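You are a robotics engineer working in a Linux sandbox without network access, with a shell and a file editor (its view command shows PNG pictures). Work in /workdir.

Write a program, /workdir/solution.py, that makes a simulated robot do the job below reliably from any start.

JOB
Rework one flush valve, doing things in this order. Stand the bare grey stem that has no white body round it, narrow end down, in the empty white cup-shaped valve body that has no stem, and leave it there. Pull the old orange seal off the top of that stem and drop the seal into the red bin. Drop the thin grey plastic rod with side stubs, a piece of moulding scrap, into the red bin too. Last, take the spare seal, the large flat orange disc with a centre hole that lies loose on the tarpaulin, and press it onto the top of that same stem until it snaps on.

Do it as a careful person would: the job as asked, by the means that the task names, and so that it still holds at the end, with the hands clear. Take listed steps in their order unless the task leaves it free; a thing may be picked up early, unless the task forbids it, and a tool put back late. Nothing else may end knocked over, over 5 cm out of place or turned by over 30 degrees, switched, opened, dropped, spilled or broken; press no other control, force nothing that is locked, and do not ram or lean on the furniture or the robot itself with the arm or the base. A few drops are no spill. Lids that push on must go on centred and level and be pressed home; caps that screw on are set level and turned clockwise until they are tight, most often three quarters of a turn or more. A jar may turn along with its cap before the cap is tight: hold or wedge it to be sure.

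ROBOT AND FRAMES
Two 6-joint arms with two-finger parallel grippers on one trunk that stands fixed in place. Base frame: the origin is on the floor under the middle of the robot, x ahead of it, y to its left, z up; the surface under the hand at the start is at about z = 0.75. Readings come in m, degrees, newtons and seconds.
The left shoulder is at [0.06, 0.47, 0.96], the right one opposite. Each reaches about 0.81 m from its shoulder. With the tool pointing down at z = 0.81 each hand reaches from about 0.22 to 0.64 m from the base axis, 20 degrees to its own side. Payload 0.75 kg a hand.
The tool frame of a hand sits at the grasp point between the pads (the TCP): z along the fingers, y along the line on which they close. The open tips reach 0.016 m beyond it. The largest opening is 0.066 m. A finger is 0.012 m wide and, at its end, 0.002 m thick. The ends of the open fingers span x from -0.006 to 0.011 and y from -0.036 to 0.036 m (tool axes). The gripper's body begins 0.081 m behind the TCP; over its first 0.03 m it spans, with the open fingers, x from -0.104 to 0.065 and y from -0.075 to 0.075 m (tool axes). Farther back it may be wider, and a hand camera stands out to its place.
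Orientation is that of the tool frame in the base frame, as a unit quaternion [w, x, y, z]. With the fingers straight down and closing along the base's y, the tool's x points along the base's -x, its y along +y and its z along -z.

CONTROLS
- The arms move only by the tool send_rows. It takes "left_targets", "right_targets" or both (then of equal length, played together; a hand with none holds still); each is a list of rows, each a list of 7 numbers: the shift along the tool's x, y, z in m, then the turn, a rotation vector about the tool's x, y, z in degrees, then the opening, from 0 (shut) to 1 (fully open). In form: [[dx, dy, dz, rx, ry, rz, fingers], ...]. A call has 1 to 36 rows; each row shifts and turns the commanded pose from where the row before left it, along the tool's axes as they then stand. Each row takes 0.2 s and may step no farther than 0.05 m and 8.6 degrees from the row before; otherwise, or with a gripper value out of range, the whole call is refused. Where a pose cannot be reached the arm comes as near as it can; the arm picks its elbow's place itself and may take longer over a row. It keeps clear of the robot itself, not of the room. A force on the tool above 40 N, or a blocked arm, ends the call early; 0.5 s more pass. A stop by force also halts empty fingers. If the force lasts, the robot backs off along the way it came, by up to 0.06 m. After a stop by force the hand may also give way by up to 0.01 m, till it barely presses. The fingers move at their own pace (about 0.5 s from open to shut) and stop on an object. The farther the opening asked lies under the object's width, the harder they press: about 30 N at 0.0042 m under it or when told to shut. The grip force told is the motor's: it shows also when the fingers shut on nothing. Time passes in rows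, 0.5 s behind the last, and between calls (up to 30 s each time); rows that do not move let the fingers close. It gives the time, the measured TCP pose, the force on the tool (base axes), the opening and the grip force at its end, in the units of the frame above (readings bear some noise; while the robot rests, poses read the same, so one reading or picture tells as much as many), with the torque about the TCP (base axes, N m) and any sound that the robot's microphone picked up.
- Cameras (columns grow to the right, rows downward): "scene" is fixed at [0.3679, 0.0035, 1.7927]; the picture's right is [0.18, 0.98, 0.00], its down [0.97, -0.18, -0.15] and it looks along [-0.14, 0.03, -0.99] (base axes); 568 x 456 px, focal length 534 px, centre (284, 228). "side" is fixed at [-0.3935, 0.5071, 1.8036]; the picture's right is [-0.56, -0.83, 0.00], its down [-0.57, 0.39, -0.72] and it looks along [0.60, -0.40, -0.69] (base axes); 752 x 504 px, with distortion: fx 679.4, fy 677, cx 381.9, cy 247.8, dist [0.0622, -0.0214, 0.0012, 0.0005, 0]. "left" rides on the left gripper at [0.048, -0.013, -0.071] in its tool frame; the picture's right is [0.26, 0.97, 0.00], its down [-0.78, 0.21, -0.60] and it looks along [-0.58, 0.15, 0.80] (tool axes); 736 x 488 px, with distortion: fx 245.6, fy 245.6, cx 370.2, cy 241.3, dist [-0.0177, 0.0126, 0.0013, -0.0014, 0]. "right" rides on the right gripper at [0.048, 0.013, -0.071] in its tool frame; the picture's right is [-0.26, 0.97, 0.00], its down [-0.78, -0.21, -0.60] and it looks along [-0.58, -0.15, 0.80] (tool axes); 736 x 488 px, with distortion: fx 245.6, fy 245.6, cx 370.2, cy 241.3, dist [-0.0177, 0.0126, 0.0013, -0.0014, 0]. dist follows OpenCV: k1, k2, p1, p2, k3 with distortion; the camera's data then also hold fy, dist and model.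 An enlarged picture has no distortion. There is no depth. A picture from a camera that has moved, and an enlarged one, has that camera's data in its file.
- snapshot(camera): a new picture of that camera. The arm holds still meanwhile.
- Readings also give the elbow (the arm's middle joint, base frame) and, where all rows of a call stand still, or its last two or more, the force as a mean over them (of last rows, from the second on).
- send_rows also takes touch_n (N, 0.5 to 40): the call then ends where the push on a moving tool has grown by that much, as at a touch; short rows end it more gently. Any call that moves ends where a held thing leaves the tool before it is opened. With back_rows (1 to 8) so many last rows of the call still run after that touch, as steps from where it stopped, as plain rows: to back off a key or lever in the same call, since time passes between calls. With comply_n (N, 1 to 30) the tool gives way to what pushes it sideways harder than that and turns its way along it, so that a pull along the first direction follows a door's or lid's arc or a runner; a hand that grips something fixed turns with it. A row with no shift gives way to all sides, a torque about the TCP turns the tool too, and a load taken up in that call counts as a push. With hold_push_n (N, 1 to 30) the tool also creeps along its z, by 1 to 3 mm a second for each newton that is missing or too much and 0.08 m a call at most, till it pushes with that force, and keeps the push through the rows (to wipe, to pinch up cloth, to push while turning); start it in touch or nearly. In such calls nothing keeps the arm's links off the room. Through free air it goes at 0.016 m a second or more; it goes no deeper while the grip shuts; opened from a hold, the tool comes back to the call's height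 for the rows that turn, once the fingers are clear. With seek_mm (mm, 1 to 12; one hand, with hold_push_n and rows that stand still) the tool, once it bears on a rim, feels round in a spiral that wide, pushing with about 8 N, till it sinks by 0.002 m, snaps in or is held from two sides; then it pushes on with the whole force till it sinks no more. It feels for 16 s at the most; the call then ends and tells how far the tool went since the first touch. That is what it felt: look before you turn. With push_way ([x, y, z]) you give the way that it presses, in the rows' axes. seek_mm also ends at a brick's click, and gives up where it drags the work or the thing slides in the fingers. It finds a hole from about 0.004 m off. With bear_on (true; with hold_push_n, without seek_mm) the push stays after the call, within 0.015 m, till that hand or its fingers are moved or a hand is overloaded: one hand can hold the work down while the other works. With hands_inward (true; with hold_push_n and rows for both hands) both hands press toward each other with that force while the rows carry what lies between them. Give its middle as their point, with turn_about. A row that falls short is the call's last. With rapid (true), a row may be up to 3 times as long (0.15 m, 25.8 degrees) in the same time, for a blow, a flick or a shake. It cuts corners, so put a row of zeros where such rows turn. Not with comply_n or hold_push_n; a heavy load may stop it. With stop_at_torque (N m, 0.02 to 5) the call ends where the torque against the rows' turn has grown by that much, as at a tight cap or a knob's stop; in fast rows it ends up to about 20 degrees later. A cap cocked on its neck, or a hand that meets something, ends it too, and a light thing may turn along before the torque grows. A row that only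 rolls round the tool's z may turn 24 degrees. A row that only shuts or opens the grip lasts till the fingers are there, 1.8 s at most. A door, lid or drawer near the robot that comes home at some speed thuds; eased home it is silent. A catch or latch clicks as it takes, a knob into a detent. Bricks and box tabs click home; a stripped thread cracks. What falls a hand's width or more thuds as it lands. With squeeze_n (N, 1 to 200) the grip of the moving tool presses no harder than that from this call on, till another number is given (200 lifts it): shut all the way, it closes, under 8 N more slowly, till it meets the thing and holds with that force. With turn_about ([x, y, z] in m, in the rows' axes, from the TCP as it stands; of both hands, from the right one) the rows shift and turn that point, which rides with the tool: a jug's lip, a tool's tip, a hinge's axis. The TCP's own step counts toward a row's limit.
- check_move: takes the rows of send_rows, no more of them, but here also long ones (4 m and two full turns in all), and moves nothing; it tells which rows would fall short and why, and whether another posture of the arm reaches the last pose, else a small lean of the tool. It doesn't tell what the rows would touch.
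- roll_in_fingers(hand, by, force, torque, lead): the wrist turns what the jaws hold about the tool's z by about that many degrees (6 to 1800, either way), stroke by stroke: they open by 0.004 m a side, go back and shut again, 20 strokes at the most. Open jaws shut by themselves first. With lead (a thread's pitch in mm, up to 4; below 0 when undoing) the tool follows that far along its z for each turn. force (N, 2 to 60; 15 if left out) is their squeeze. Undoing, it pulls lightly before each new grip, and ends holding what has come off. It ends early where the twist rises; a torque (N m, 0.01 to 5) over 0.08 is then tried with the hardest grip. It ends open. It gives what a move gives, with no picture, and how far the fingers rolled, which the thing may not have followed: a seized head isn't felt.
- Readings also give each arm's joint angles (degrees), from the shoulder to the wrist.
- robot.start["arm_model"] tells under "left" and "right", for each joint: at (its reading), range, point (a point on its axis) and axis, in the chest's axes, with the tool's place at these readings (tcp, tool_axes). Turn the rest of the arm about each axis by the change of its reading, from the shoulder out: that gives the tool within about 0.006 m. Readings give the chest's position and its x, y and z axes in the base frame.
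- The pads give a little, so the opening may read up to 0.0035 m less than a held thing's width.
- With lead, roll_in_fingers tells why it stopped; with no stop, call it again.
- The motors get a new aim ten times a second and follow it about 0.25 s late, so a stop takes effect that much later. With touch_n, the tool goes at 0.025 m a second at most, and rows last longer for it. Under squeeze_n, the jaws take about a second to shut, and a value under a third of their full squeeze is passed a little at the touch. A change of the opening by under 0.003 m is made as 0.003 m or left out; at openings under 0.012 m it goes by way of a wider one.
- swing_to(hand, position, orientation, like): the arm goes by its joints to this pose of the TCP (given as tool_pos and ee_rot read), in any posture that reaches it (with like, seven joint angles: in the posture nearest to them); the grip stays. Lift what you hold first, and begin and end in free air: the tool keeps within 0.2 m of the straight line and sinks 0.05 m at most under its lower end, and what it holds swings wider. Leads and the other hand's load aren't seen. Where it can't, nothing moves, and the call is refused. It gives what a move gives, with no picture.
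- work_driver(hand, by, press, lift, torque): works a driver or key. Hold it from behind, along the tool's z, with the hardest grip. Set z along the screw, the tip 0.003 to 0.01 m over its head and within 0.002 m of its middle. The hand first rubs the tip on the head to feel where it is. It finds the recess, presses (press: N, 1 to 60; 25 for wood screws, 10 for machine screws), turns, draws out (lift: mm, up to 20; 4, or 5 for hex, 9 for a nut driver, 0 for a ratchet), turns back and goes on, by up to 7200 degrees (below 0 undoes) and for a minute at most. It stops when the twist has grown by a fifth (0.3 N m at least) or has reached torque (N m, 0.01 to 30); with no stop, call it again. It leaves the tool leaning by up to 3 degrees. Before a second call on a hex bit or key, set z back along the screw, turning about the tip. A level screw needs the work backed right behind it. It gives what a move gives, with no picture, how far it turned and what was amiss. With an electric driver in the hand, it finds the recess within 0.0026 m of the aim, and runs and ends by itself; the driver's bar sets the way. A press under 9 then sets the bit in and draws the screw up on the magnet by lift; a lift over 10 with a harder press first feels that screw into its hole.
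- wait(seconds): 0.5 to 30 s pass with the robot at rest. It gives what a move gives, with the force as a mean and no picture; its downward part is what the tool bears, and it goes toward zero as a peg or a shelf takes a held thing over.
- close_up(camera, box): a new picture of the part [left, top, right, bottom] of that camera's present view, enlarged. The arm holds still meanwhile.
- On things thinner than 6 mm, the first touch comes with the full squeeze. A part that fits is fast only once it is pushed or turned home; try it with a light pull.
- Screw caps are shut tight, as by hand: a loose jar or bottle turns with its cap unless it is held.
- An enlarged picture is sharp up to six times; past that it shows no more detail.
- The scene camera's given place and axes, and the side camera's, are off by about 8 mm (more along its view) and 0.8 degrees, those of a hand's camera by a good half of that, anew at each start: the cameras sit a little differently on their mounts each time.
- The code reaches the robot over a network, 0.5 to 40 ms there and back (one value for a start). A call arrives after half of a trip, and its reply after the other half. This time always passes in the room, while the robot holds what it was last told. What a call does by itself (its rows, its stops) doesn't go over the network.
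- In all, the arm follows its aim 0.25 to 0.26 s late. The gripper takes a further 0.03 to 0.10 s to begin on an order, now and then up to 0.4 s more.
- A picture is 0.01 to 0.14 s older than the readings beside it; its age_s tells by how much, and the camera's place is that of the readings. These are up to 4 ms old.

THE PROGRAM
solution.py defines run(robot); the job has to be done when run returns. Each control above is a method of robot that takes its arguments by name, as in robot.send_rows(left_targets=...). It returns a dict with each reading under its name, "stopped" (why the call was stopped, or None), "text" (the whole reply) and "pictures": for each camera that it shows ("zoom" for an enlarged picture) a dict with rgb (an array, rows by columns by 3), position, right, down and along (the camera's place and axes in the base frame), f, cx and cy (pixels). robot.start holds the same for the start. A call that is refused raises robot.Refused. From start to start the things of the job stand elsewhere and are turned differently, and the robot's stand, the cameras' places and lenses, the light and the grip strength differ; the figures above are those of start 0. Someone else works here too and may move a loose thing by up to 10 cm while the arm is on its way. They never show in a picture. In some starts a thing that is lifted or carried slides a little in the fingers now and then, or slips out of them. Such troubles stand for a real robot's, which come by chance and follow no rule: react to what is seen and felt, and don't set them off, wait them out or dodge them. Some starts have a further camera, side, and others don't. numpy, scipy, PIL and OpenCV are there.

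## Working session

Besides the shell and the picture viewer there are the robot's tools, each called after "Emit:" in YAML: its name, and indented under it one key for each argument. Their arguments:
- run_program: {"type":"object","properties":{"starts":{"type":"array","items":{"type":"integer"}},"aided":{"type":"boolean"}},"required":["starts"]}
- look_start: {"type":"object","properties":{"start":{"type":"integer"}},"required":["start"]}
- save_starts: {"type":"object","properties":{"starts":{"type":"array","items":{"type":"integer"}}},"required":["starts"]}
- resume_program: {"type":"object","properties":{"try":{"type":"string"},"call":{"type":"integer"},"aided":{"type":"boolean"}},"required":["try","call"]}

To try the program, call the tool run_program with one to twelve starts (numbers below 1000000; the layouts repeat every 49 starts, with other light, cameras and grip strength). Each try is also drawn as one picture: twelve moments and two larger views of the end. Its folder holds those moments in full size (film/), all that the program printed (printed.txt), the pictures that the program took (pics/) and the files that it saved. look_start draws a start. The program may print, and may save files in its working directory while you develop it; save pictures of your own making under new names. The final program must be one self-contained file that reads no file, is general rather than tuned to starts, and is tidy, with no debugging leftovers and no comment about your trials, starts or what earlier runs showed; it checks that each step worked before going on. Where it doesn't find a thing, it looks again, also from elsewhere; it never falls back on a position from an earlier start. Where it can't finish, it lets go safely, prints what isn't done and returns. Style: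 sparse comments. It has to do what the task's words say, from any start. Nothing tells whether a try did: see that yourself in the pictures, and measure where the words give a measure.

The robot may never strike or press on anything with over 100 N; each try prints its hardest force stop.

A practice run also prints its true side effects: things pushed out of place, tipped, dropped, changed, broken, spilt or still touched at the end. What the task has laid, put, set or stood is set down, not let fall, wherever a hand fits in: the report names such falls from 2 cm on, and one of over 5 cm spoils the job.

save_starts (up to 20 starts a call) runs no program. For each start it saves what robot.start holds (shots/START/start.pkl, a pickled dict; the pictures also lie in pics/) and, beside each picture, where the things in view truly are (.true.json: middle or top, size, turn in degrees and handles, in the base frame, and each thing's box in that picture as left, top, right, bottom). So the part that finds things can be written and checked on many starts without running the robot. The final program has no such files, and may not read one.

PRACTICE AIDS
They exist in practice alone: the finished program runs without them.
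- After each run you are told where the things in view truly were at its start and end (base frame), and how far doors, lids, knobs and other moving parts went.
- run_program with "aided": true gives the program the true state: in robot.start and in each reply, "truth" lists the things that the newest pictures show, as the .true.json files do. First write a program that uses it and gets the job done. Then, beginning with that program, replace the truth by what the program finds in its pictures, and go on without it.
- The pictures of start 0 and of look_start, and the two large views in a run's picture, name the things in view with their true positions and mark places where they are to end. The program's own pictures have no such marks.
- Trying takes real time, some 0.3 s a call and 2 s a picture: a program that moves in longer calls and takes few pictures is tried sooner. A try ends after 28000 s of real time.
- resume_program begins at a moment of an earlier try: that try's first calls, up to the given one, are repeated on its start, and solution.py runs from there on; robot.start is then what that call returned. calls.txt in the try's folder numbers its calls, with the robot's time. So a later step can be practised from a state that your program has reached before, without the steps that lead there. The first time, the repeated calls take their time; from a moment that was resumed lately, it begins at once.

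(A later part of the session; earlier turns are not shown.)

View /workdir/v/g.png

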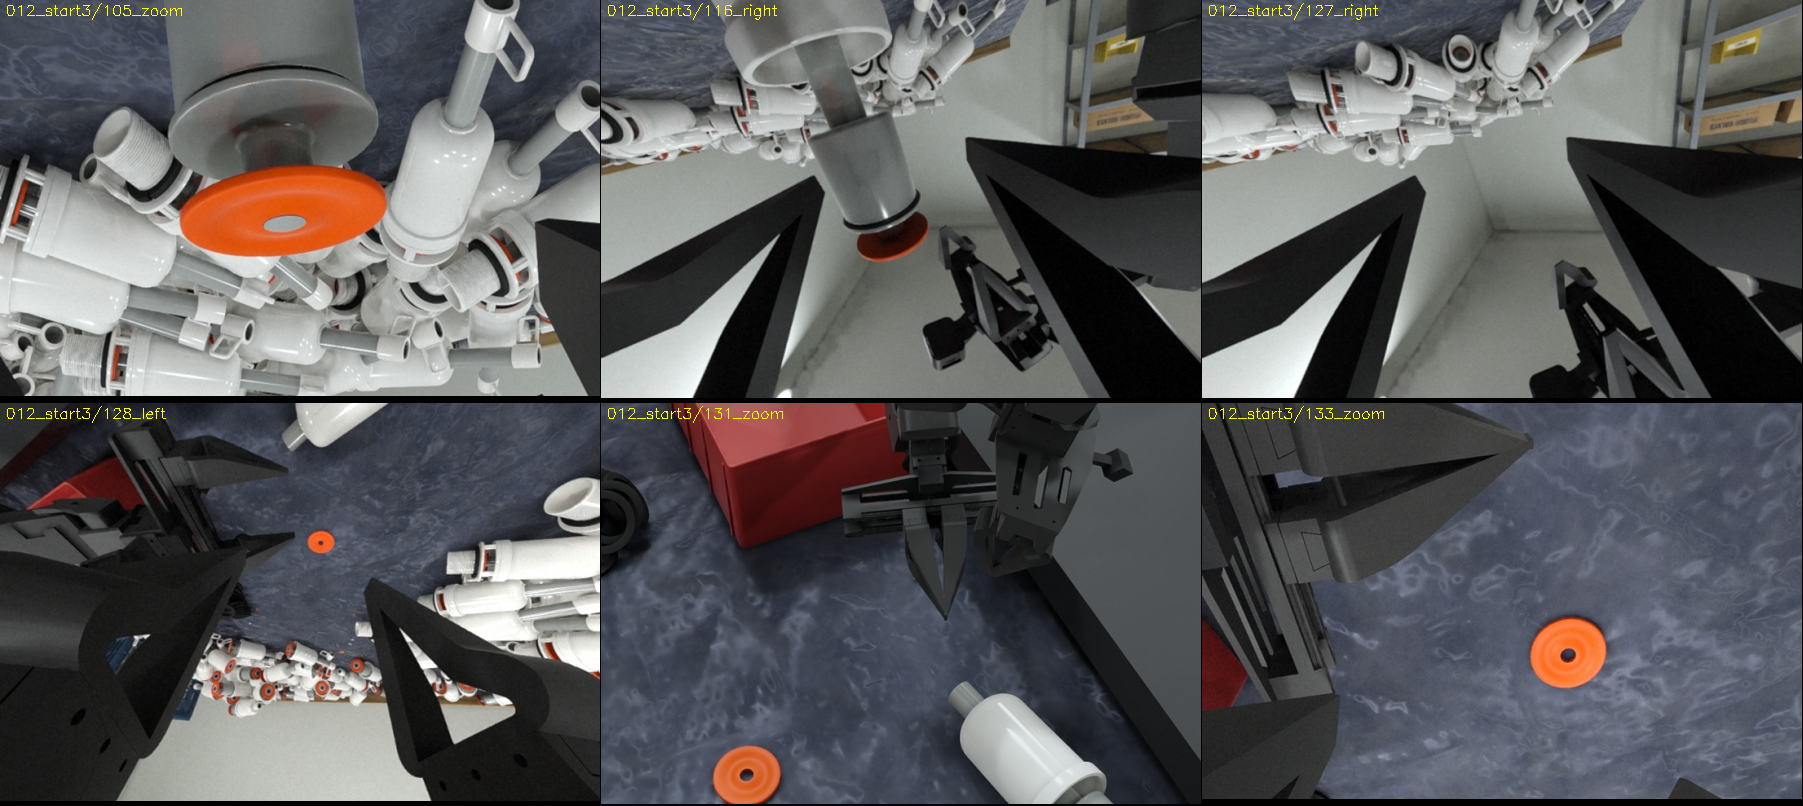

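```bash
cd /workdir; ls; cat mk.sh; cat exp/lib.py exp/vis.py
```

```text
exp
mk.sh
pics
runs
shots
solution.py
start0
tools
v
#!/bin/bash
cat exp/lib.py exp/vis.py exp/hand.py exp/$1.py > solution.py
import numpy as np, cv2, pickle
from scipy.spatial.transform import Rotation as Rot
np.set_printoptions(precision=4, suppress=True, linewidth=200)
def unit(v): v=np.asarray(v,float); return v/np.linalg.norm(v)
def qmat(q): return Rot.from_quat([q[1],q[2],q[3],q[0]]).as_matrix()
def matq(R): q=Rot.from_matrix(R).as_quat(); return [float(q[3]),*map(float,q[:3])]
def frame(z,y):
    z=unit(z); y=np.asarray(y,float); y=unit(y-z*(y@z)); return np.column_stack([np.cross(y,z),y,z])
def tool(heading,pitch,roll=0):
    # heading: direction (deg) of lean; pitch 0 = down, 90 = level
    R0=np.diag([-1.,1,-1])
    return Rot.from_euler('z',heading,degrees=True).as_matrix()@Rot.from_euler('y',-pitch,degrees=True).as_matrix()@R0@Rot.from_euler('z',roll,degrees=True).as_matrix()
def proj(c,p):
    d=np.array(p)-c['position']; z=d@c['along']
    return np.array([c['cx']+c['f']*(d@c['right'])/z, c['cy']+c['f']*(d@c['down'])/z])
class Arm:
    def __init__(s,robot,name):
        s.r=robot; s.n=name; s.read(robot.start); s.cp=s.p.copy(); s.cR=s.R.copy(); s.grip=min(1.0,s.gap/0.066)
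    def read(s,o):
        n=s.n; s.o=o
        s.p=np.array(o[n+'_tool_pos']); s.R=qmat(o[n+'_ee_rot']); s.F=np.array(o[n+'_contact_force']); s.gap=o[n+'_finger_gap']; s.q=np.array(o[n+'_joint angles'])
    def rows(s,p,R,step=0.03,turn=6,grip=None,n=None):
        if grip is not None: s.grip=grip
        rv=Rot.from_matrix(s.cR.T@R).as_rotvec(); d=np.asarray(p)-s.cp
        n=n or max(1,int(np.ceil(max(np.linalg.norm(d)/step,np.degrees(np.linalg.norm(rv))/turn))))
        out=[]
        for i in range(n):
            out.append([*map(float,s.cR.T@d/n),*map(float,np.degrees(rv/n)),float(s.grip)])
            s.cR=s.cR@Rot.from_rotvec(rv/n).as_matrix()
        s.cp=np.array(p,float)
        return out
    def send(s,rows,**k):
        for i in range(0,len(rows),36):
            o=s.r.send_rows(**{s.n+'_targets':rows[i:i+36]},**k); s.read(o)
            if o['stopped']: print('STOP',o['stopped']); break
        return o
    def go(s,p,R=None,step=0.03,turn=6,grip=None,hold=0,**k):
        R=s.cR if R is None else R
        rows=s.rows(p,R,step,turn,grip)+[[0]*6+[float(s.grip)]]*hold
        o=s.send(rows,**k); s.say(); return o
    def say(s,t=''):
        print(f"{t} t={s.o['time']:.1f} {s.n} cmd{s.cp} err mm{np.round((s.p-s.cp)*1e3,1)} rot{np.round(Rot.from_matrix(s.R@s.cR.T).as_rotvec(degrees=True),1)} F{s.F} gap{s.gap} gf{s.o[s.n+'_grasp_force']} q{s.q}")
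def zoom(robot,cam,c,p,h):
    u,v=proj(c,p); r=c['f']*h/((np.array(p)-c['position'])@c['along'])
    H,W=c['rgb'].shape[:2]; rx=r*W/H
    return robot.close_up(camera=cam,box=[int(max(0,u-rx)),int(max(0,v-r)),int(min(W,u+rx)),int(min(H,v+r))])['pictures']['zoom']
def truth(o): return {t['name']:t for t in o['truth']}
from scipy.optimize import least_squares
from scipy.ndimage import map_coordinates
UP=np.array([0,0,1.])
def rotv(v): return Rot.from_rotvec(v).as_matrix()
def sample(img,uv): return map_coordinates(img,[uv[...,1],uv[...,0]],order=1,mode='nearest')
def blur(a,s): return cv2.GaussianBlur(a,(0,0),s)
class View:
    def __init__(s,pic,R=None,p=None):
        s.rgb=pic['rgb']; s.h,s.w=s.rgb.shape[:2]
        s.R=np.column_stack([pic['right'],pic['down'],pic['along']]) if R is None else R
        s.p=np.array(pic['position'],float) if p is None else p
        s.f=np.array([pic['f'],pic.get('fy',pic['f'])]); s.c=np.array([pic['cx'],pic['cy']]); s.dist=pic.get('dist')
    def pix(s,d):
        xy=d[...,:2]/np.maximum(d[...,2:],1e-3)
        if s.dist is not None:
            k1,k2,p1,p2,k3=s.dist; x,y=xy[...,0],xy[...,1]; r=np.minimum(x*x+y*y,4); k=1+r*(k1+r*(k2+r*k3))
            xy=np.stack([x*k+2*p1*x*y+p2*(r+2*x*x),y*k+p1*(r+2*y*y)+2*p2*x*y],-1)
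        return xy*s.f+s.c
    def project(s,P): return s.pix((np.asarray(P)-s.p)@s.R)
    def inside(s,uv,m=0): return (uv[...,0]>m)&(uv[...,0]<s.w-1-m)&(uv[...,1]>m)&(uv[...,1]<s.h-1-m)
    def orange(s):
        r,g,b=cv2.split(s.rgb.astype('f4')); return np.clip(np.minimum(r-b,4*(g-b))/(r+40),0,1)
    def white(s):
        return s.rgb.astype('f4').min(2)/255
def edges(img,uv,n,reach):
    o=np.arange(-reach,reach+.1,.25); U=uv[:,None]+o[None,:,None]*n[:,None]
    g=sample(img,U+n[:,None])-sample(img,U-n[:,None]); k=g.argmax(1)
    j=np.clip(k,2,len(o)-3); i=np.arange(len(k)); a,b,c=g[i,j-2],g[i,j],g[i,j+2]
    d=o[j]+.5*np.clip((a-c)/np.minimum(2*(a-2*b+c),-1e-9),-1,1)
    return uv+d[:,None]*n,b*(j==k)
def tip_outline(gap):
    P=[];Q=[]
    for s in (-1,1):
        y=s*gap/2
        c=np.array([[.0130,y+s*.01065,-.006],[.0084,y+s*.0013,.016],[.0084,y,.016],[-.0018,y,.016],[-.0091,y+s*.00195,-.006]])
        for a,b,n in [(0,1,14),(2,3,10),(3,4,14)]:
            for w in np.linspace(.12,.88,n): P.append(c[a]*(1-w)+c[b]*w); Q.append(s*unit(c[b]-c[a]))
    return np.array(P),np.array(Q)
def fit_mount(views,gaps):
    S=[]
    for v,gap in zip(views,gaps):
        P,Q=tip_outline(gap); t=v.project(P+1e-4*Q)-v.project(P); t/=np.linalg.norm(t,axis=1)[:,None]
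        S.append((v,(P-v.p)@v.R,np.c_[-t[:,1],t[:,0]],np.log(v.rgb.max(2).astype('f4')+12)))
    G=np.stack(np.meshgrid(np.arange(-14,14.1,.8),np.arange(-12,12.1,.8),np.arange(-26,26,2.)),-1).reshape(-1,3)*1e-3; sc=0
    for v,d,n,g in S:
        uv=v.pix(d[None,::2]-G[:,None]); b=blur(g,2.5)
        sc=sc+np.clip(sample(b,uv+4*n[::2])-sample(b,uv-4*n[::2]),-.3,.3).mean(1)
    e=np.r_[G[sc.argmax()],0,0,0]
    at=lambda v,d,e: v.pix((d-e[:3])@rotv(e[3:]))
    for reach in (10,6,3):
        obs=[edges(blur(g,1),at(v,d,e),n,reach) for v,d,n,g in S]
        def res(e):
            return np.concatenate([((at(v,d,e)-u)*n).sum(1)[w>.1] for (v,d,n,g),(u,w) in zip(S,obs)]+[e/[.004,.004,.008,.006,.006,.006]*.7])
        r=least_squares(res,e,x_scale=1e-3,loss='soft_l1',f_scale=.7); e=r.x
    v=views[0]
    return v.R@rotv(e[3:]),v.p+v.R@e[:3],(abs(r.fun[:-6])<1).sum()/sum(len(x[1]) for x in S)
SEAL=[(.0283,.00175),(.029,.0009),(.029,-.0009),(.0283,-.00175)]
CUP=[(.0385,0),(.039,-.001),(.039,-.012),(.034,-.108),(.028,-.118)]
def tilt_to(n):
    a=np.cross(UP,n); s=np.linalg.norm(a)
    return rotv(a/s*np.arctan2(s,n[2])) if s>1e-9 else np.eye(3)
def silhouette(v,shape,c,n,count=120):
    a=np.linspace(0,2*np.pi,180,endpoint=False)
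    P=np.concatenate([np.c_[r*np.cos(a),r*np.sin(a),0*a+z] for r,z in shape])
    uv=v.project(P@tilt_to(n).T+c); k=cv2.convexHull(uv.astype('f4'),returnPoints=False)[:,0]; k=np.r_[k,k[0]]
    d=np.diff(uv[k],axis=0); L=np.r_[0,np.cumsum(np.linalg.norm(d,axis=1))]
    t=(np.arange(count)+.5)/count*L[-1]; i=np.searchsorted(L,t)-1; w=((t-L[i])/(L[i+1]-L[i]))[:,None]
    out=np.c_[d[i,1],-d[i,0]]/(L[i+1]-L[i])[:,None]
    return P[k[i]]*(1-w)+P[k[i+1]]*w,out
def fit_round(v,img,shape,c,n=UP,free=True,reaches=(14,8,4,3),floor=.06,mask=None):
    img=blur(img,1); c=np.array(c,float); n0=n
    B=tilt_to(n0); t=np.zeros(2)
    axis=lambda t: unit(B@[t[0],t[1],1])
    for reach in reaches:
        P,out=silhouette(v,shape,c,axis(t)); uv=v.project(P@tilt_to(axis(t)).T+c)
        u,w=edges(img,uv,-out,reach); ok=(w>floor)&v.inside(u,3)
        if mask is not None: ok&=sample(mask,u+4*out)<.5
        if ok.sum()<25: return None
        def res(x): return np.r_[((v.project(P[ok]@tilt_to(axis(x[3:])).T+x[:3])-u[ok])*out[ok]).sum(1),x[3:]*(3 if free else 1e4)]
        r=least_squares(res,np.r_[c,t],x_scale=[1e-3]*3+[.02]*2,loss='cauchy',f_scale=max(.5,reach/6)); c,t=r.x[:3],r.x[3:]
    return dict(c=c,n=axis(t),q=(abs(r.fun[:-2])<1).sum()/len(P),rms=np.median(abs(r.fun[:-2])),uv=v.project(P@tilt_to(axis(t)).T+c))
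def search_round(v,img,shape,c,span,n=UP):
    c=np.array(c,float); dist=np.linalg.norm(c-v.p); r=shape[1][0]; B=np.column_stack([v.R[:,0],v.R[:,1],(c-v.p)/dist])
    a=np.arange(-span,span+1e-9,r/10); G=np.stack(np.meshgrid(a,a,dist*np.arange(-.18,.181,.06)),-1).reshape(-1,3)@B.T
    P,out=silhouette(v,shape,c,n,32); k=max(1.5,.1*r*v.f[0]/dist); b=blur(img,k/2)
    uv=v.project((P@tilt_to(n).T+c)[None]+G[:,None])
    sc=(np.clip(sample(b,uv-k*out)-sample(b,uv+k*out),-.3,.3)*v.inside(uv)).mean(1)
    return c+G[sc.argmax()],sc.max()
```

```bash
cd /workdir; cat exp/hand.py exp/e6.py exp/e7.py; cat tools/env.py; ls runs tools
```

```text
def angle(R): return np.degrees(np.linalg.norm(Rot.from_matrix(R).as_rotvec()))
class Hand(Arm):
    def __init__(s,robot,name):
        super().__init__(robot,name); s.lean=np.eye(3); s.sh=np.array([.06,.47 if name=='left' else -.47,.96]); s.loud=False
    def heading(s,P): d=P-s.sh; return np.degrees(np.arctan2(d[1],d[0]))
    def send(s,rows,**k):
        for i in range(0,len(rows),36):
            o=s.r.send_rows(**{s.n+'_targets':rows[i:i+36]},**k); s.read(o)
            t=[l for l in o['text'].split('\n') if not l.startswith(('left','right','chest','time','stops so'))]
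            if t: print('  TEXT',t)
            if o['stopped'] or 'commanded pose is now' in o['text']: s.cp,s.cR=s.p.copy(),s.R.copy(); break
        return o
    def go(s,p,R=None,step=0.03,turn=6,grip=None,hold=0,**k):
        R=s.cR if R is None else s.lean.T@R
        o=s.send(s.rows(p,R,step,turn,grip)+[[0]*6+[float(s.grip)]]*hold,**k)
        if s.loud: s.say()
        return o
    def planar(s,p,R):
        w=p-.2*R[:,2]-s.sh; r=np.hypot(w[0],w[1]); D=np.linalg.norm(w)
        a=np.arctan2(r,w[2])-np.arccos(np.clip((D*D+.3058**2-.09)/(2*D*.3058),-1,1))
        b=np.arctan2(r-.3058*np.sin(a),w[2]-.3058*np.cos(a)); a,b=np.degrees([a,b])
        h=np.degrees(np.arctan2(w[1],w[0]))*(-1 if s.n=='left' else 1)
        return [h,a-11.23,0,b-a+11.23,0,np.degrees(np.arccos(R[2,2]))-b,0]
    def swing(s,p,R):
        R=s.lean.T@R; like=[float(x) for x in s.planar(p,R)]
        o=s.r.swing_to(hand=s.n,position=[float(x) for x in p],orientation=matq(R),like=like); s.read(o); s.cp,s.cR=np.array(p),R
        print(np.round(like,1),[l for l in o['text'].split('\n') if not l.startswith(('left','right','chest','time','stops so'))]); s.say('swing')
    def shift(s,d,**k): return s.go(s.cp+d,**k)
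    def settle(s,p,R=None,tol=.001,tries=10):
        for i in range(tries):
            e=p-s.p; w=np.zeros(3) if R is None else Rot.from_matrix(s.lean.T@R@s.R.T).as_rotvec()
            if np.linalg.norm(e)<tol and np.linalg.norm(w)<.01: break
            if np.linalg.norm(e)>.025 or np.linalg.norm(w)>.1 or np.linalg.norm(s.cp-p)>.025: s.say('FAR'); raise RuntimeError('far')
            s.send(s.rows(s.cp+.8*e,rotv(.5*w)@s.cR,.01,3))
        print(f'   settle {i} err',np.round((s.p-p)*1e3,1),np.degrees(w).round(1),'F',s.F)
    def reach(s,p,R=None,tol=.001,**k):
        s.go(p+np.clip(s.cp-s.p,-.006,.006),R,**k); s.settle(p,R,tol)
    def calibrate(s):
        views=[];gaps=[]; box=[230,100,530,300] if s.n=='left' else [210,100,510,300]
        for g in (.3,1):
            s.grip=g; s.send([[0]*6+[g]]*4); v=View(s.r.close_up(camera=s.n,box=box)['pictures']['zoom'])
            v.R,v.p=s.R.T@v.R,s.R.T@(v.p-s.p); views.append(v); gaps.append(s.gap)
        s.mR,s.mp,q=fit_mount(views,gaps); print('mount',s.n,s.mp,q); s.full=s.r.start['pictures'][s.n]
    @property
    def Rt(s): return s.lean@s.R
    def view(s,pic): return View(pic,s.Rt@s.mR,s.p+s.Rt@s.mp)
    def snap(s): return s.view(s.r.snapshot(camera=s.n)['pictures'][s.n])
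    def zoom(s,P,half):
        v=s.view(s.full); a=np.linspace(0,6.28,12); d=unit(P-v.p); e=unit(np.cross(d,v.R[:,1])); uv=v.project(P+half*(np.outer(np.cos(a),e)+np.outer(np.sin(a),np.cross(d,e))))
        lo=np.clip(uv.min(0),0,[v.w-20,v.h-20]); hi=np.clip(uv.max(0),lo+20,[v.w,v.h])
        return s.view(s.r.close_up(camera=s.n,box=[int(x) for x in (*lo,*hi)])['pictures']['zoom'])
    def locate(s,shape,P,span=.025,level=False,n=UP):
        cup=shape is CUP
        v=s.zoom(P-[0,0,.04*cup],span+(.06 if cup else .03)); img=v.white() if cup else v.orange()
        c,sc=search_round(v,img,shape,P,span,n); F=fit_round(v,img,shape,c,n)
        if F and level and F['q']>.6:
            D=tilt_to(F['n']).T; s.lean=D@s.lean; F['c']=s.p+D@(F['c']-s.p)
        if F: print('  locate','cup' if cup else 'seal',F['c'],np.degrees(F['n'][:2]).round(1),f"q{F['q']:.2f}")
        return F
    def fingers(s,g,**k):
        s.grip=g; o=s.send([[0]*6+[float(g)]]*4,**k); print('  fingers',g,s.gap,o[s.n+'_grasp_force']); return o
def hdir(h): return np.array([np.cos(np.radians(h)),np.sin(np.radians(h)),0])
def side(robot,P,h,cam='side'): return zoom(robot,cam,robot.start['pictures'][cam],P,h)
def tell(o):
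    print('  truth',[(t['name'].split()[-2][:4],t['centre'],t['tilt']) for t in o['truth'] if t['name'] in ('pull-out valve stem','take-apart flush valve','orange seal','spare seal')])
def look(robot,P,h=.16,cam='side'):
    c=robot.start['pictures'][cam]; u,v=proj(c,P); r=c['f']*h/((np.array(P)-c['position'])@c['along'])
    H,W=c['rgb'].shape[:2]; rx=r*W/H
    o=robot.close_up(camera=cam,box=[int(max(0,u-rx)),int(max(0,v-r)),int(min(W,u+rx)),int(min(H,v+r))])
    if 'truth' in o: tell(o)
PAD=np.array([.003,0,0])
def grip_seal(L,S,pitch,depth=0):
    R=tool(L.heading(S),pitch); at=lambda S,b: S-R@(PAD+[0,0,b])
    L.go(at(S,.06)+[0,0,.02],R,grip=1); S=L.locate(SEAL,S,level=True)['c']
    L.reach(at(S,.05),R,tol=.002); S=L.locate(SEAL,S,.012,level=True)['c']
    L.reach(at(S,.025),R,step=.01); L.reach(at(S,depth),R,step=.005,tol=.0015)
    L.fingers(0); return R
def fresh(robot):
    o=robot.wait(seconds=.5); o['pictures']={c:robot.snapshot(camera=c)['pictures'][c] for c in ('left','right','scene','side')}
    o['truth']=robot.snapshot(camera='side').get('truth'); robot.start=o
def run(robot):
    T=truth(robot.start); L=Hand(robot,'left'); Rr=Hand(robot,'right')
    S=np.array(T['orange seal']['centre']); C=np.array(T['take-apart flush valve']['centre']); C[2]=.868
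    Rr.go([.3,-.3,1.12]); L.calibrate()
    R=grip_seal(L,S,15); F=L.locate(SEAL,L.p+L.Rt@PAD,.01); look(robot,S-[0,0,.08])
    L.shift([0,0,.03],step=.01)
    R=tool(L.heading(C),15); d=hdir(L.heading(C))
    L.go((S+C)*[.5,.5,0]+[0,0,1.13],R); L.go(C*[1,1,0]+[0,0,1.13]-.08*d+.05*np.cross(UP,d),R)
    F=L.locate(SEAL,L.p+L.Rt@PAD,.01); L.snap(); G=L.locate(CUP,C,level=True); C=G['c']
    F=L.locate(SEAL,L.p+L.Rt@PAD,.01)
    n=L.Rt.T@F['n']; c=L.Rt.T@(F['c']-L.p); print('in hand',c,n)
    R=tilt_to(R@n).T@R
    top=C+[0,0,.117]-R@c
    L.reach(top+[0,0,.145],R); L.snap(); look(robot,C+[0,0,.05])
    L.reach(top+[0,0,.03],R,step=.015); L.reach(top+[0,0,.012],R,step=.005); L.snap(); look(robot,C)
    L.loud=True
    for i in range(8):
        L.shift([0,0,-.002]); print('    dz',(L.p-top)*1e3)
    F=L.locate(SEAL,L.p+L.Rt@PAD,.01); look(robot,C)
    L.fingers(1); F=L.locate(SEAL,L.p+L.Rt@PAD,.01)
    L.shift(-.06*R[:,2],step=.01); L.locate(SEAL,F['c'],.01); look(robot,C)
def run(robot):
    fresh(robot)
    T=truth(robot.start); L=Hand(robot,'left'); Rr=Hand(robot,'right')
    S=np.array(T['orange seal']['centre'])
    L.shift([0,0,.03]+.05*hdir(120)); L.calibrate(); Rr.calibrate()
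    h=Rr.heading(S); d=hdir(h); Rr.loud=True
    Rr.go(S-.25*d+[0,0,.12],tool(h,35)); Rr.go(S-.12*d+[0,0,.075],tool(h,50))
    S=Rr.locate(SEAL,S,level=True)['c']; h=Rr.heading(S); d=hdir(h)
    R=tool(h,80); G=S-[0,0,.058]-R@PAD
    Rr.go(S-.17*d+[0,0,.05],tool(h,50)); Rr.swing(G-.13*d+[0,0,.04],R); Rr.go(Rr.cp); Rr.go(G-.08*d,R); Rr.loud=False; Rr.reach(G-.06*d,R,tol=.002); Rr.snap()
    Rr.reach(G-.03*d,R,step=.01,tol=.002); Rr.reach(G-.004*d,R,step=.005,tol=.002); Rr.snap(); L.snap()
    Rr.shift(-.003*d); Rr.fingers(0); Rr.say(); look(robot,S-[0,0,.05])
    R=grip_seal(L,S,10); look(robot,S-[0,0,.05]); L.say(); Rr.say()
    Rr.shift([0,0,-.008]); L.say(); Rr.say()
    for i in range(16):
        o=L.shift([0,0,.002]); Rr.read(o); print(f'L {L.p[2]:.4f} {L.F} gap{L.gap} R {Rr.p[2]:.4f} {Rr.F}')
    look(robot,S-[0,0,.05]); L.snap()
import os
exec(open('/workdir/exp/lib.py').read()); exec(open('/workdir/exp/vis.py').read())
def mkview(d):
    v=View.__new__(View); v.__dict__.update(d); return v
def draw(v,*uvs):
    im=v.rgb[:,:,::-1].copy()
    for uv in uvs:
        for u in np.reshape(uv,(-1,2)): cv2.circle(im,(int(round(u[0]*8)),int(round(u[1]*8))),8,(0,255,0),-1,cv2.LINE_AA,3)
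    return im
def sheet(ims,out='v/g.png',nc=5,w=380,h=330):
    T=[]
    for im in ims:
        s=min(w/im.shape[1],h/im.shape[0]); im=cv2.resize(im,None,fx=s,fy=s,interpolation=cv2.INTER_AREA); c=np.zeros((h+1,w+1,3),'u1'); c[:im.shape[0],:im.shape[1]]=im; T.append(c)
    while len(T)%nc: T.append(T[0]*0)
    cv2.imwrite(out,np.vstack([np.hstack(T[i:i+nc]) for i in range(0,len(T),nc)]))
runs:
004_start1
005_start1
006_start0
007_start1
007_start2
007_start3
007_start4
007_start5
007_start7
008_start2
008_start6
009_start2
010_start3
011_start3
012_start3

tools:
a4.py
env.py
fing_fit.py
grid.py
layouts.py
mont.py
```

View /workdir/start0/pics/000_side.png

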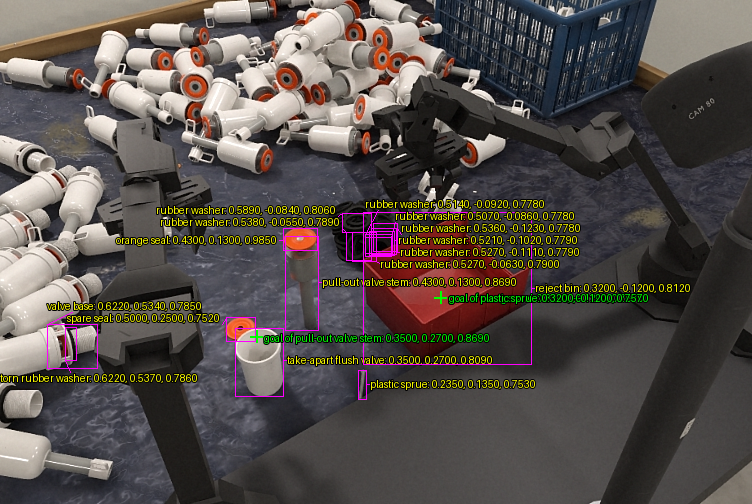

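View /workdir/start0/pics/000_scene.png

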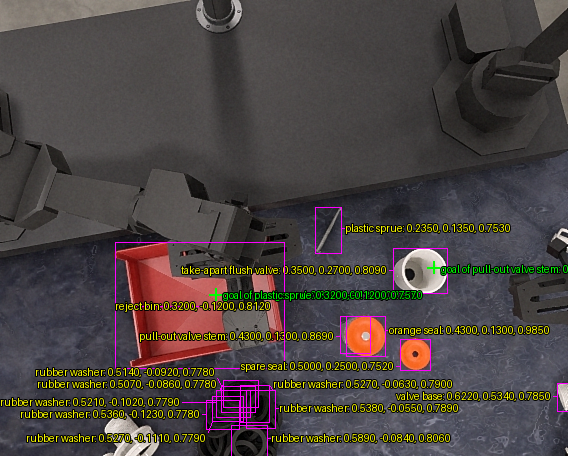

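```bash
cd /workdir; ls runs/012_start3 runs/012_start3/pics; cat runs/012_start3/printed.txt | cut -c1-260; cat shots/3/pics/000_scene.true.json | head -c 3000
```

```text
runs/012_start3:
calls.txt
film
film.png
pics
printed.txt
solution.py

runs/012_start3/pics:
087_left.json
087_left.png
088_right.json
088_right.png
089_scene.json
089_scene.png
090_side.json
090_side.png
091_side.json
091_side.png
094_zoom.json
094_zoom.png
096_zoom.json
096_zoom.png
099_zoom.json
099_zoom.png
101_zoom.json
101_zoom.png
105_zoom.json
105_zoom.png
116_right.json
116_right.png
127_right.json
127_right.png
128_left.json
128_left.png
131_zoom.json
131_zoom.png
133_zoom.json
133_zoom.png
mount left [ 0.0509 -0.0166 -0.0763] 0.8881578947368421
mount right [ 0.0425  0.0156 -0.0612] 0.6842105263157895
 t=70.2 right cmd[ 0.2478 -0.0142  1.105 ] err mm[-1.2 -5.8 -0.9] rot[-1.1 -0.4 -0.5] F[ -6.4 -15.6  -7.2] gap0.0661 gf0.1 q[67.9  3.   0.  84.6 -1.1 58.3  0.7]
 t=71.8 right cmd[0.2973 0.106  1.06  ] err mm[-4.6 -3.1 -3.1] rot[-1.3 -0.1  0.3] F[ -7.5 -19.5  -4.8] gap0.0661 gf0.1 q[68.  22.4  0.  72.7 -0.7 36.1  0.1]
  locate seal [0.3505 0.208  0.9888] [ 4.3 -1.1] q0.97
 t=72.8 right cmd[0.2836 0.0518 1.0388] err mm[ -0.7   3.5 -17.5] rot[-2.   0.1  0.3] F[ 7.8 19.4  1.8] gap0.0661 gf0.1 q[65.9 14.8  0.  90.4  6.8 27.6 -4.2]
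[ 66.4  25.5   0.  104.8   0.  -29.7   0. ] []
swing t=74.6 right cmd[0.2995 0.089  0.9738] err mm[ 0.4  0.3 -2.9] rot[-0.6  0.5  0.2] F[2.1 4.5 7.2] gap0.0661 gf0.1 q[ 66.3  25.8   0.  104.5  -3.2 -29.    7.1]
 t=75.4 right cmd[0.2995 0.089  0.9738] err mm[ 0.7 -0.  -3.3] rot[-0.5  0.4  0. ] F[2.7 3.6 6.5] gap0.0661 gf0.1 q[ 66.3  25.8   0.  104.6  -2.9 -29.2   6.9]
 t=76.5 right cmd[0.3192 0.135  0.9338] err mm[-1.7 -4.9 -8.6] rot[-1.1  0.6  0. ] F[ -7.  -18.3   4.3] gap0.0661 gf0.1 q[ 66.4  37.6   0.   93.   -2.8 -28.8   6.7]
   settle 4 err [ 0.2  0.  -1.9] [-0.1 -0.2  0.1] F [5.  9.4 2.5]
   settle 3 err [0.7 1.  0.2] [ 0.3 -0.4 -0. ] F [-2.  -4.1  4.3]
  TEXT ['heard: thud']
   settle 3 err [ 1.2  0.6 -1. ] [ 0.3 -0.2  0.3] F [2.6 4.  3.2]
  fingers 0 0.0 26.4
 t=90.3 right cmd[0.3487 0.2046 0.949 ] err mm[ -0.5  -0.9 -21.6] rot[-1.8  0.8  0. ] F[ 2.2  7.6 -0.1] gap0.0 gf26.4 q[ 66.5  50.8   0.   66.5  -4.5 -16.1   8.8]
  truth [('valv', [0.278, 0.335, 0.78], 91), ('flus', [0.287, 0.306, 0.785], 86), ('oran', [0.25, 0.448, 0.779], 91), ('spar', [0.5, 0.2, 0.752], 0)]
Traceback (most recent call last):
  File "solution.py", line 228, in run
    R=grip_seal(L,S,10); look(robot,S-[0,0,.05]); L.say(); Rr.say()
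  File "solution.py", line 209, in grip_seal
    L.go(at(S,.06)+[0,0,.02],R,grip=1); S=L.locate(SEAL,S,level=True)['c']
                                          ~~~~~~~~~~~~~~~~~~~~~~~~~~~^^^^^
TypeError: 'NoneType' object is not subscriptable
{"time_s": 0.0, "things": [{"name": "pull-out valve stem", "centre": [0.43, 0.08, 0.869], "size": [0.059, 0.059, 0.238], "yaw": -90.0, "tilt": 0, "foot_top_z": [0.75, 0.988], "box": [321, 350, 355, 385]}, {"name": "take-apart flush valve", "centre": [0.35, 0.22, 0.809], "size": [0.078, 0.078, 0.118], "yaw": -90.0, "tilt": 0, "foot_top_z": [0.75, 0.868], "box": [394, 303, 451, 355]}, {"name": "orange seal", "centre": [0.43, 0.08, 0.985], "size": [0.058, 0.058, 0.004], "yaw": -90.0, "tilt": 0, "foot_top_z": [0.983, 0.987], "box": [322, 339, 365, 383]}, {"name": "reject bin", "centre": [0.32, -0.17, 0.812], "size": [0.2, 0.26, 0.125], "yaw": 0.0, "tilt": 0, "foot_top_z": [0.75, 0.875], "handles": [[0.32, -0.297, 0.815]], "box": [99, 222, 274, 362]}, {"name": "plastic sprue", "centre": [0.252, 0.022, 0.753], "size": [0.099, 0.011, 0.007], "yaw": -112.0, "tilt": 0, "foot_top_z": [0.749, 0.757], "box": [283, 262, 331, 289]}, {"name": "rubber washer", "centre": [0.527, -0.113, 0.79], "size": [0.064, 0.064, 0.006], "yaw": 25.0, "tilt": 44, "foot_top_z": [0.756, 0.823], "box": [195, 402, 227, 443]}, {"name": "rubber washer", "centre": [0.507, -0.136, 0.778], "size": [0.064, 0.064, 0.006], "yaw": 122.0, "tilt": 56, "foot_top_z": [0.739, 0.816], "box": [182, 395, 219, 421]}, {"name": "rubber washer", "centre": [0.514, -0.142, 0.778], "size": [0.064, 0.064, 0.006], "yaw": 87.0, "tilt": 56, "foot_top_z": [0.745, 0.811], "box": [178, 401, 215, 425]}, {"name": "rubber washer", "centre": [0.538, -0.105, 0.789], "size": [0.064, 0.064, 0.006], "yaw":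 144.0, "tilt": 45, "foot_top_z": [0.755, 0.823], "box": [200, 409, 233, 450]}, {"name": "rubber washer", "centre": [0.521, -0.152, 0.779], "size": [0.064, 0.064, 0.006], "yaw": 82.0, "tilt": 58, "foot_top_z": [0.75, 0.808], "box": [171, 405, 208, 429]}, {"name": "rubber washer", "centre": [0.527, -0.161, 0.779], "size": [0.064, 0.064, 0.006], "yaw": -179.0, "tilt": 58, "foot_top_z": [0.748, 0.81], "box": [166, 409, 199, 432]}, {"name": "rubber washer", "centre": [0.536, -0.173, 0.778], "size": [0.064, 0.064, 0.006], "yaw": -121.0, "tilt": 55, "foot_top_z": [0.74, 0.817], "box": [157, 413, 191, 438]}, {"name": "rubber washer", "centre": [0.589, -0.134, 0.806], "size": [0.064, 0.064, 0.006], "yaw": -51.0, "tilt": 8, "foot_top_z": [0.796, 0.815], "box": [173, 440, 212, 456]}, {"name": "rubber washer", "centre": [0.548, -0.183, 0.776], "size": [0.064, 0.064, 0.006], "yaw": -64.0, "tilt": 50, "foot_top_z": [0.745, 0.807], "box": [151, 417, 185, 446]}, {"name": "rubber washer", "centre": [0.562, -0.139, 0.774], "size": [0.064, 0.064, 0.006], "yaw": -118.0, "tilt": 18, "foot_top_z": [0.757, 0.791], "box": [178, 426, 214, 456]}, {"name": "rubber washer", "centre": [0.562, -0.101, 0.753], "size": [0.064, 0.064, 0.006], "yaw": -99.0, "tilt": 0, "foot_top_z": [0.75, 0.756], "box": [206, 424, 238, 456]}]}
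```

View /workdir/runs/012_start3/pics/116_right.png

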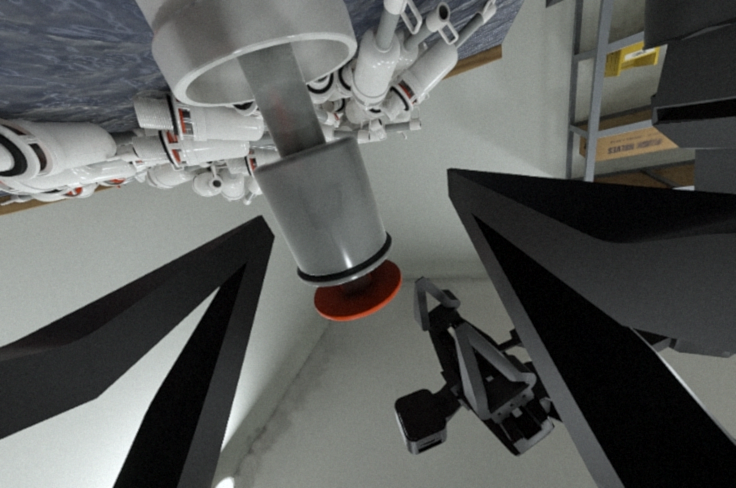

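```bash
cd /workdir; cat runs/012_start3/pics/116_right.json; echo; tail -n 75 runs/012_start3/calls.txt | cut -c1-110 | head -n 30; cat runs/010_start3/printed.txt | cut -c1-200
```

```text
{"position": [0.2809, 0.0878, 0.8996], "right": [-0.8458, 0.419, 0.3303], "down": [0.0781, -0.5153, 0.8534], "along": [0.5278, 0.7476, 0.4031], "f": 245.6, "cx": 370.2, "cy": 241.3, "fy": 245.6, "dist": [-0.0177, 0.0126, 0.0013, -0.0014, 0], "model": "radial", "age_s": 0.04}
42 34.2 s snapshot
43 34.2 s close_up
44 36.4 s send_rows
45 37.1 s send_rows
46 37.9 s send_rows
47 38.6 s send_rows
48 39.9 s send_rows
49 40.7 s send_rows
50 41.4 s send_rows
51 42.1 s send_rows
52 42.9 s send_rows
53 43.6 s send_rows
54 44.4 s send_rows
55 45.1 s send_rows
56 45.8 s send_rows
57 46.6 s send_rows
58 47.3 s send_rows
59 47.3 s snapshot
60 47.4 s close_up
61 48.1 s send_rows
62 48.9 s send_rows
63 49.6 s send_rows
64 50.3 s send_rows
65 51.1 s send_rows
66 51.8 s send_rows
67 52.5 s send_rows
68 53.3 s send_rows
69 53.3 s close_up
70 53.4 s close_up
71 55.0 s send_rows
mount left [ 0.051  -0.0161 -0.0765] 0.6052631578947368
  locate seal [0.428  0.0788 0.987 ] [0.4 1.1] q0.93
   settle 7 err [0.4 0.2 1.5] [ 0.  -0.1 -0. ] F [ 20.1 -20.5   7.5]
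  locate seal [0.4284 0.0797 0.9873] [0.1 0.7] q0.88
   settle 2 err [0.  0.3 0.5] [ 0.1  0.1 -0. ] F [ 2.5 -3.7  8. ]
   settle 0 err [0.2 0.5 0.6] [ 0.3  0.4 -0. ] F [ 2.6 -2.6  6.8]
  fingers 0 0.0549 32.9
  locate seal [0.4295 0.08   0.987 ] [-0.3 -0.7] q0.69
  truth [('valv', [0.43, 0.08, 0.869], 0), ('flus', [0.35, 0.22, 0.809], 0), ('oran', [0.43, 0.08, 0.985], 0), ('spar', [0.5, 0.2, 0.752], 0)]
  locate seal [0.3253 0.3093 1.1283] [ 0.7 -1.2] q0.88
  locate cup [0.3398 0.2184 0.8661] [-1.3  0.1] q0.64
  locate seal [0.3252 0.3094 1.1285] [ 2.1 -1.3] q0.86
in hand [ 0.0024  0.0002 -0.0001] [-0.2731 -0.0127 -0.9619]
   settle 9 err [ 0.3 -0.8 -0.7] [-0.6 -0.4 -0.1] F [ 7.6 -8.1  2. ]
  truth [('valv', [0.344, 0.217, 1.009], 1), ('flus', [0.35, 0.22, 0.809], 0), ('oran', [0.342, 0.218, 1.126], 1), ('spar', [0.5, 0.2, 0.752], 0)]
   settle 3 err [ 0.3 -0.1  0.5] [ 0.1  0.2 -0. ] F [-1.4  0.   6.8]
   settle 9 err [ 2.1 -2.6  1.2] [ 0.1 -0.   0.3] F [ 2.5 -2.1  5.2]
  truth [('valv', [0.346, 0.214, 0.878], 2), ('flus', [0.345, 0.215, 0.809], 0), ('oran', [0.343, 0.217, 0.994], 2), ('spar', [0.5, 0.2, 0.752], 0)]
 t=48.1 left cmd[0.3442 0.2153 0.9936] err mm[-0.1 -1.4  3.3] rot[-0.3 -0.1 -0.2] F[ 6.1 -4.5  9.6] gap0.0549 gf32.8 q[ 41.2  -5.7   0.  110.8   1.8  56.5  -0.1]
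    dz [ 2.6114 -2.8027 13.2058]
 t=48.9 left cmd[0.3442 0.2153 0.9916] err mm[ 0.6 -1.7  4.9] rot[-0.4 -0.3 -0.2] F[ 7.3 -6.2 12.5] gap0.0549 gf33.0 q[ 41.2  -5.7   0.  110.9   1.8  56.1  -0.1]
    dz [ 3.3114 -3.1027 12.8058]
 t=49.6 left cmd[0.3442 0.2153 0.9896] err mm[ 1.3 -2.   6.9] rot[-0.9 -0.7 -0.1] F[ 8.6 -8.3 15.8] gap0.0549 gf32.8 q[ 41.2  -5.8   0.  111.1   1.8  55.5  -0.1]
    dz [ 4.0114 -3.4027 12.8058]
 t=50.3 left cmd[0.3442 0.2153 0.9876] err mm[ 1.6 -2.3  8.8] rot[-1.  -0.9 -0.1] F[ 8.6 -7.6 17.1] gap0.0549 gf32.6 q[ 41.2  -5.8   0.  111.2   1.8  55.2  -0.1]
    dz [ 4.3114 -3.7027 12.7058]
 t=51.1 left cmd[0.3442 0.2153 0.9856] err mm[ 2.6 -3.1 10.5] rot[-1.2 -1.2 -0.1] F[ 7.1 -7.7 19.6] gap0.0546 gf32.5 q[ 41.2  -5.8   0.  111.4   1.8  54.7  -0.1]
    dz [ 5.3114 -4.5027 12.4058]
 t=51.8 left cmd[0.3442 0.2153 0.9836] err mm[-0.3 -0.4  6.2] rot[-0.6 -0.6 -0.1] F[ 1.7 -2.1  7.3] gap0.0546 gf33.2 q[ 41.2  -5.7   0.  112.3   1.8  54.4  -0.1]
    dz [ 2.4114 -1.8027  6.1058]
 t=52.5 left cmd[0.3442 0.2153 0.9816] err mm[-0.  -0.6  6.3] rot[-0.6 -0.6 -0.1] F[ 1.3 -2.7  7.5] gap0.0546 gf32.8 q[ 41.2  -5.6   0.  112.6   1.8  54.1  -0.1]
    dz [ 2.7114 -2.0027  4.2058]
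 t=53.3 left cmd[0.3442 0.2153 0.9796] err mm[ 0.5 -1.1  8.1] rot[-0.8 -0.7 -0. ] F[ 1.7 -2.2 11.6] gap0.0546 gf33.2 q[ 41.2  -5.6   0.  112.6   1.8  53.8  -0.1]
    dz [ 3.2114 -2.5027  4.0058]
  locate seal [0.3432 0.2157 0.987 ] [ 1.  -0.9] q0.84
  truth [('valv', [0.343, 0.217, 0.869], 0), ('flus', [0.343, 0.216, 0.809], 0), ('oran', [0.344, 0.217, 0.985], 0), ('spar', [0.5, 0.2, 0.752], 0)]
  fingers 1 0.0658 0.1
  locate seal [0.3413 0.2163 0.9872] [ 0.7 -0.9] q0.83
 t=56.8 left cmd[0.3323 0.2266 1.0373] err mm[ -0.2   0.7 -11.9] rot[ 0.8  1.2 -0.2] F[  0.1  -0.8 -10.8] gap0.0658 gf0.1 q[ 40.9  -9.1   0.  108.5   1.8  64.   -0.2]
  locate seal [0.3399 0.2157 0.9867] [ 0.7 -0.6] q0.96
  truth [('valv', [0.343, 0.217, 0.869], 0), ('flus', [0.343, 0.216, 0.809], 0), ('oran', [0.343, 0.217, 0.985], 0), ('spar', [0.5, 0.2, 0.752], 0)]
```

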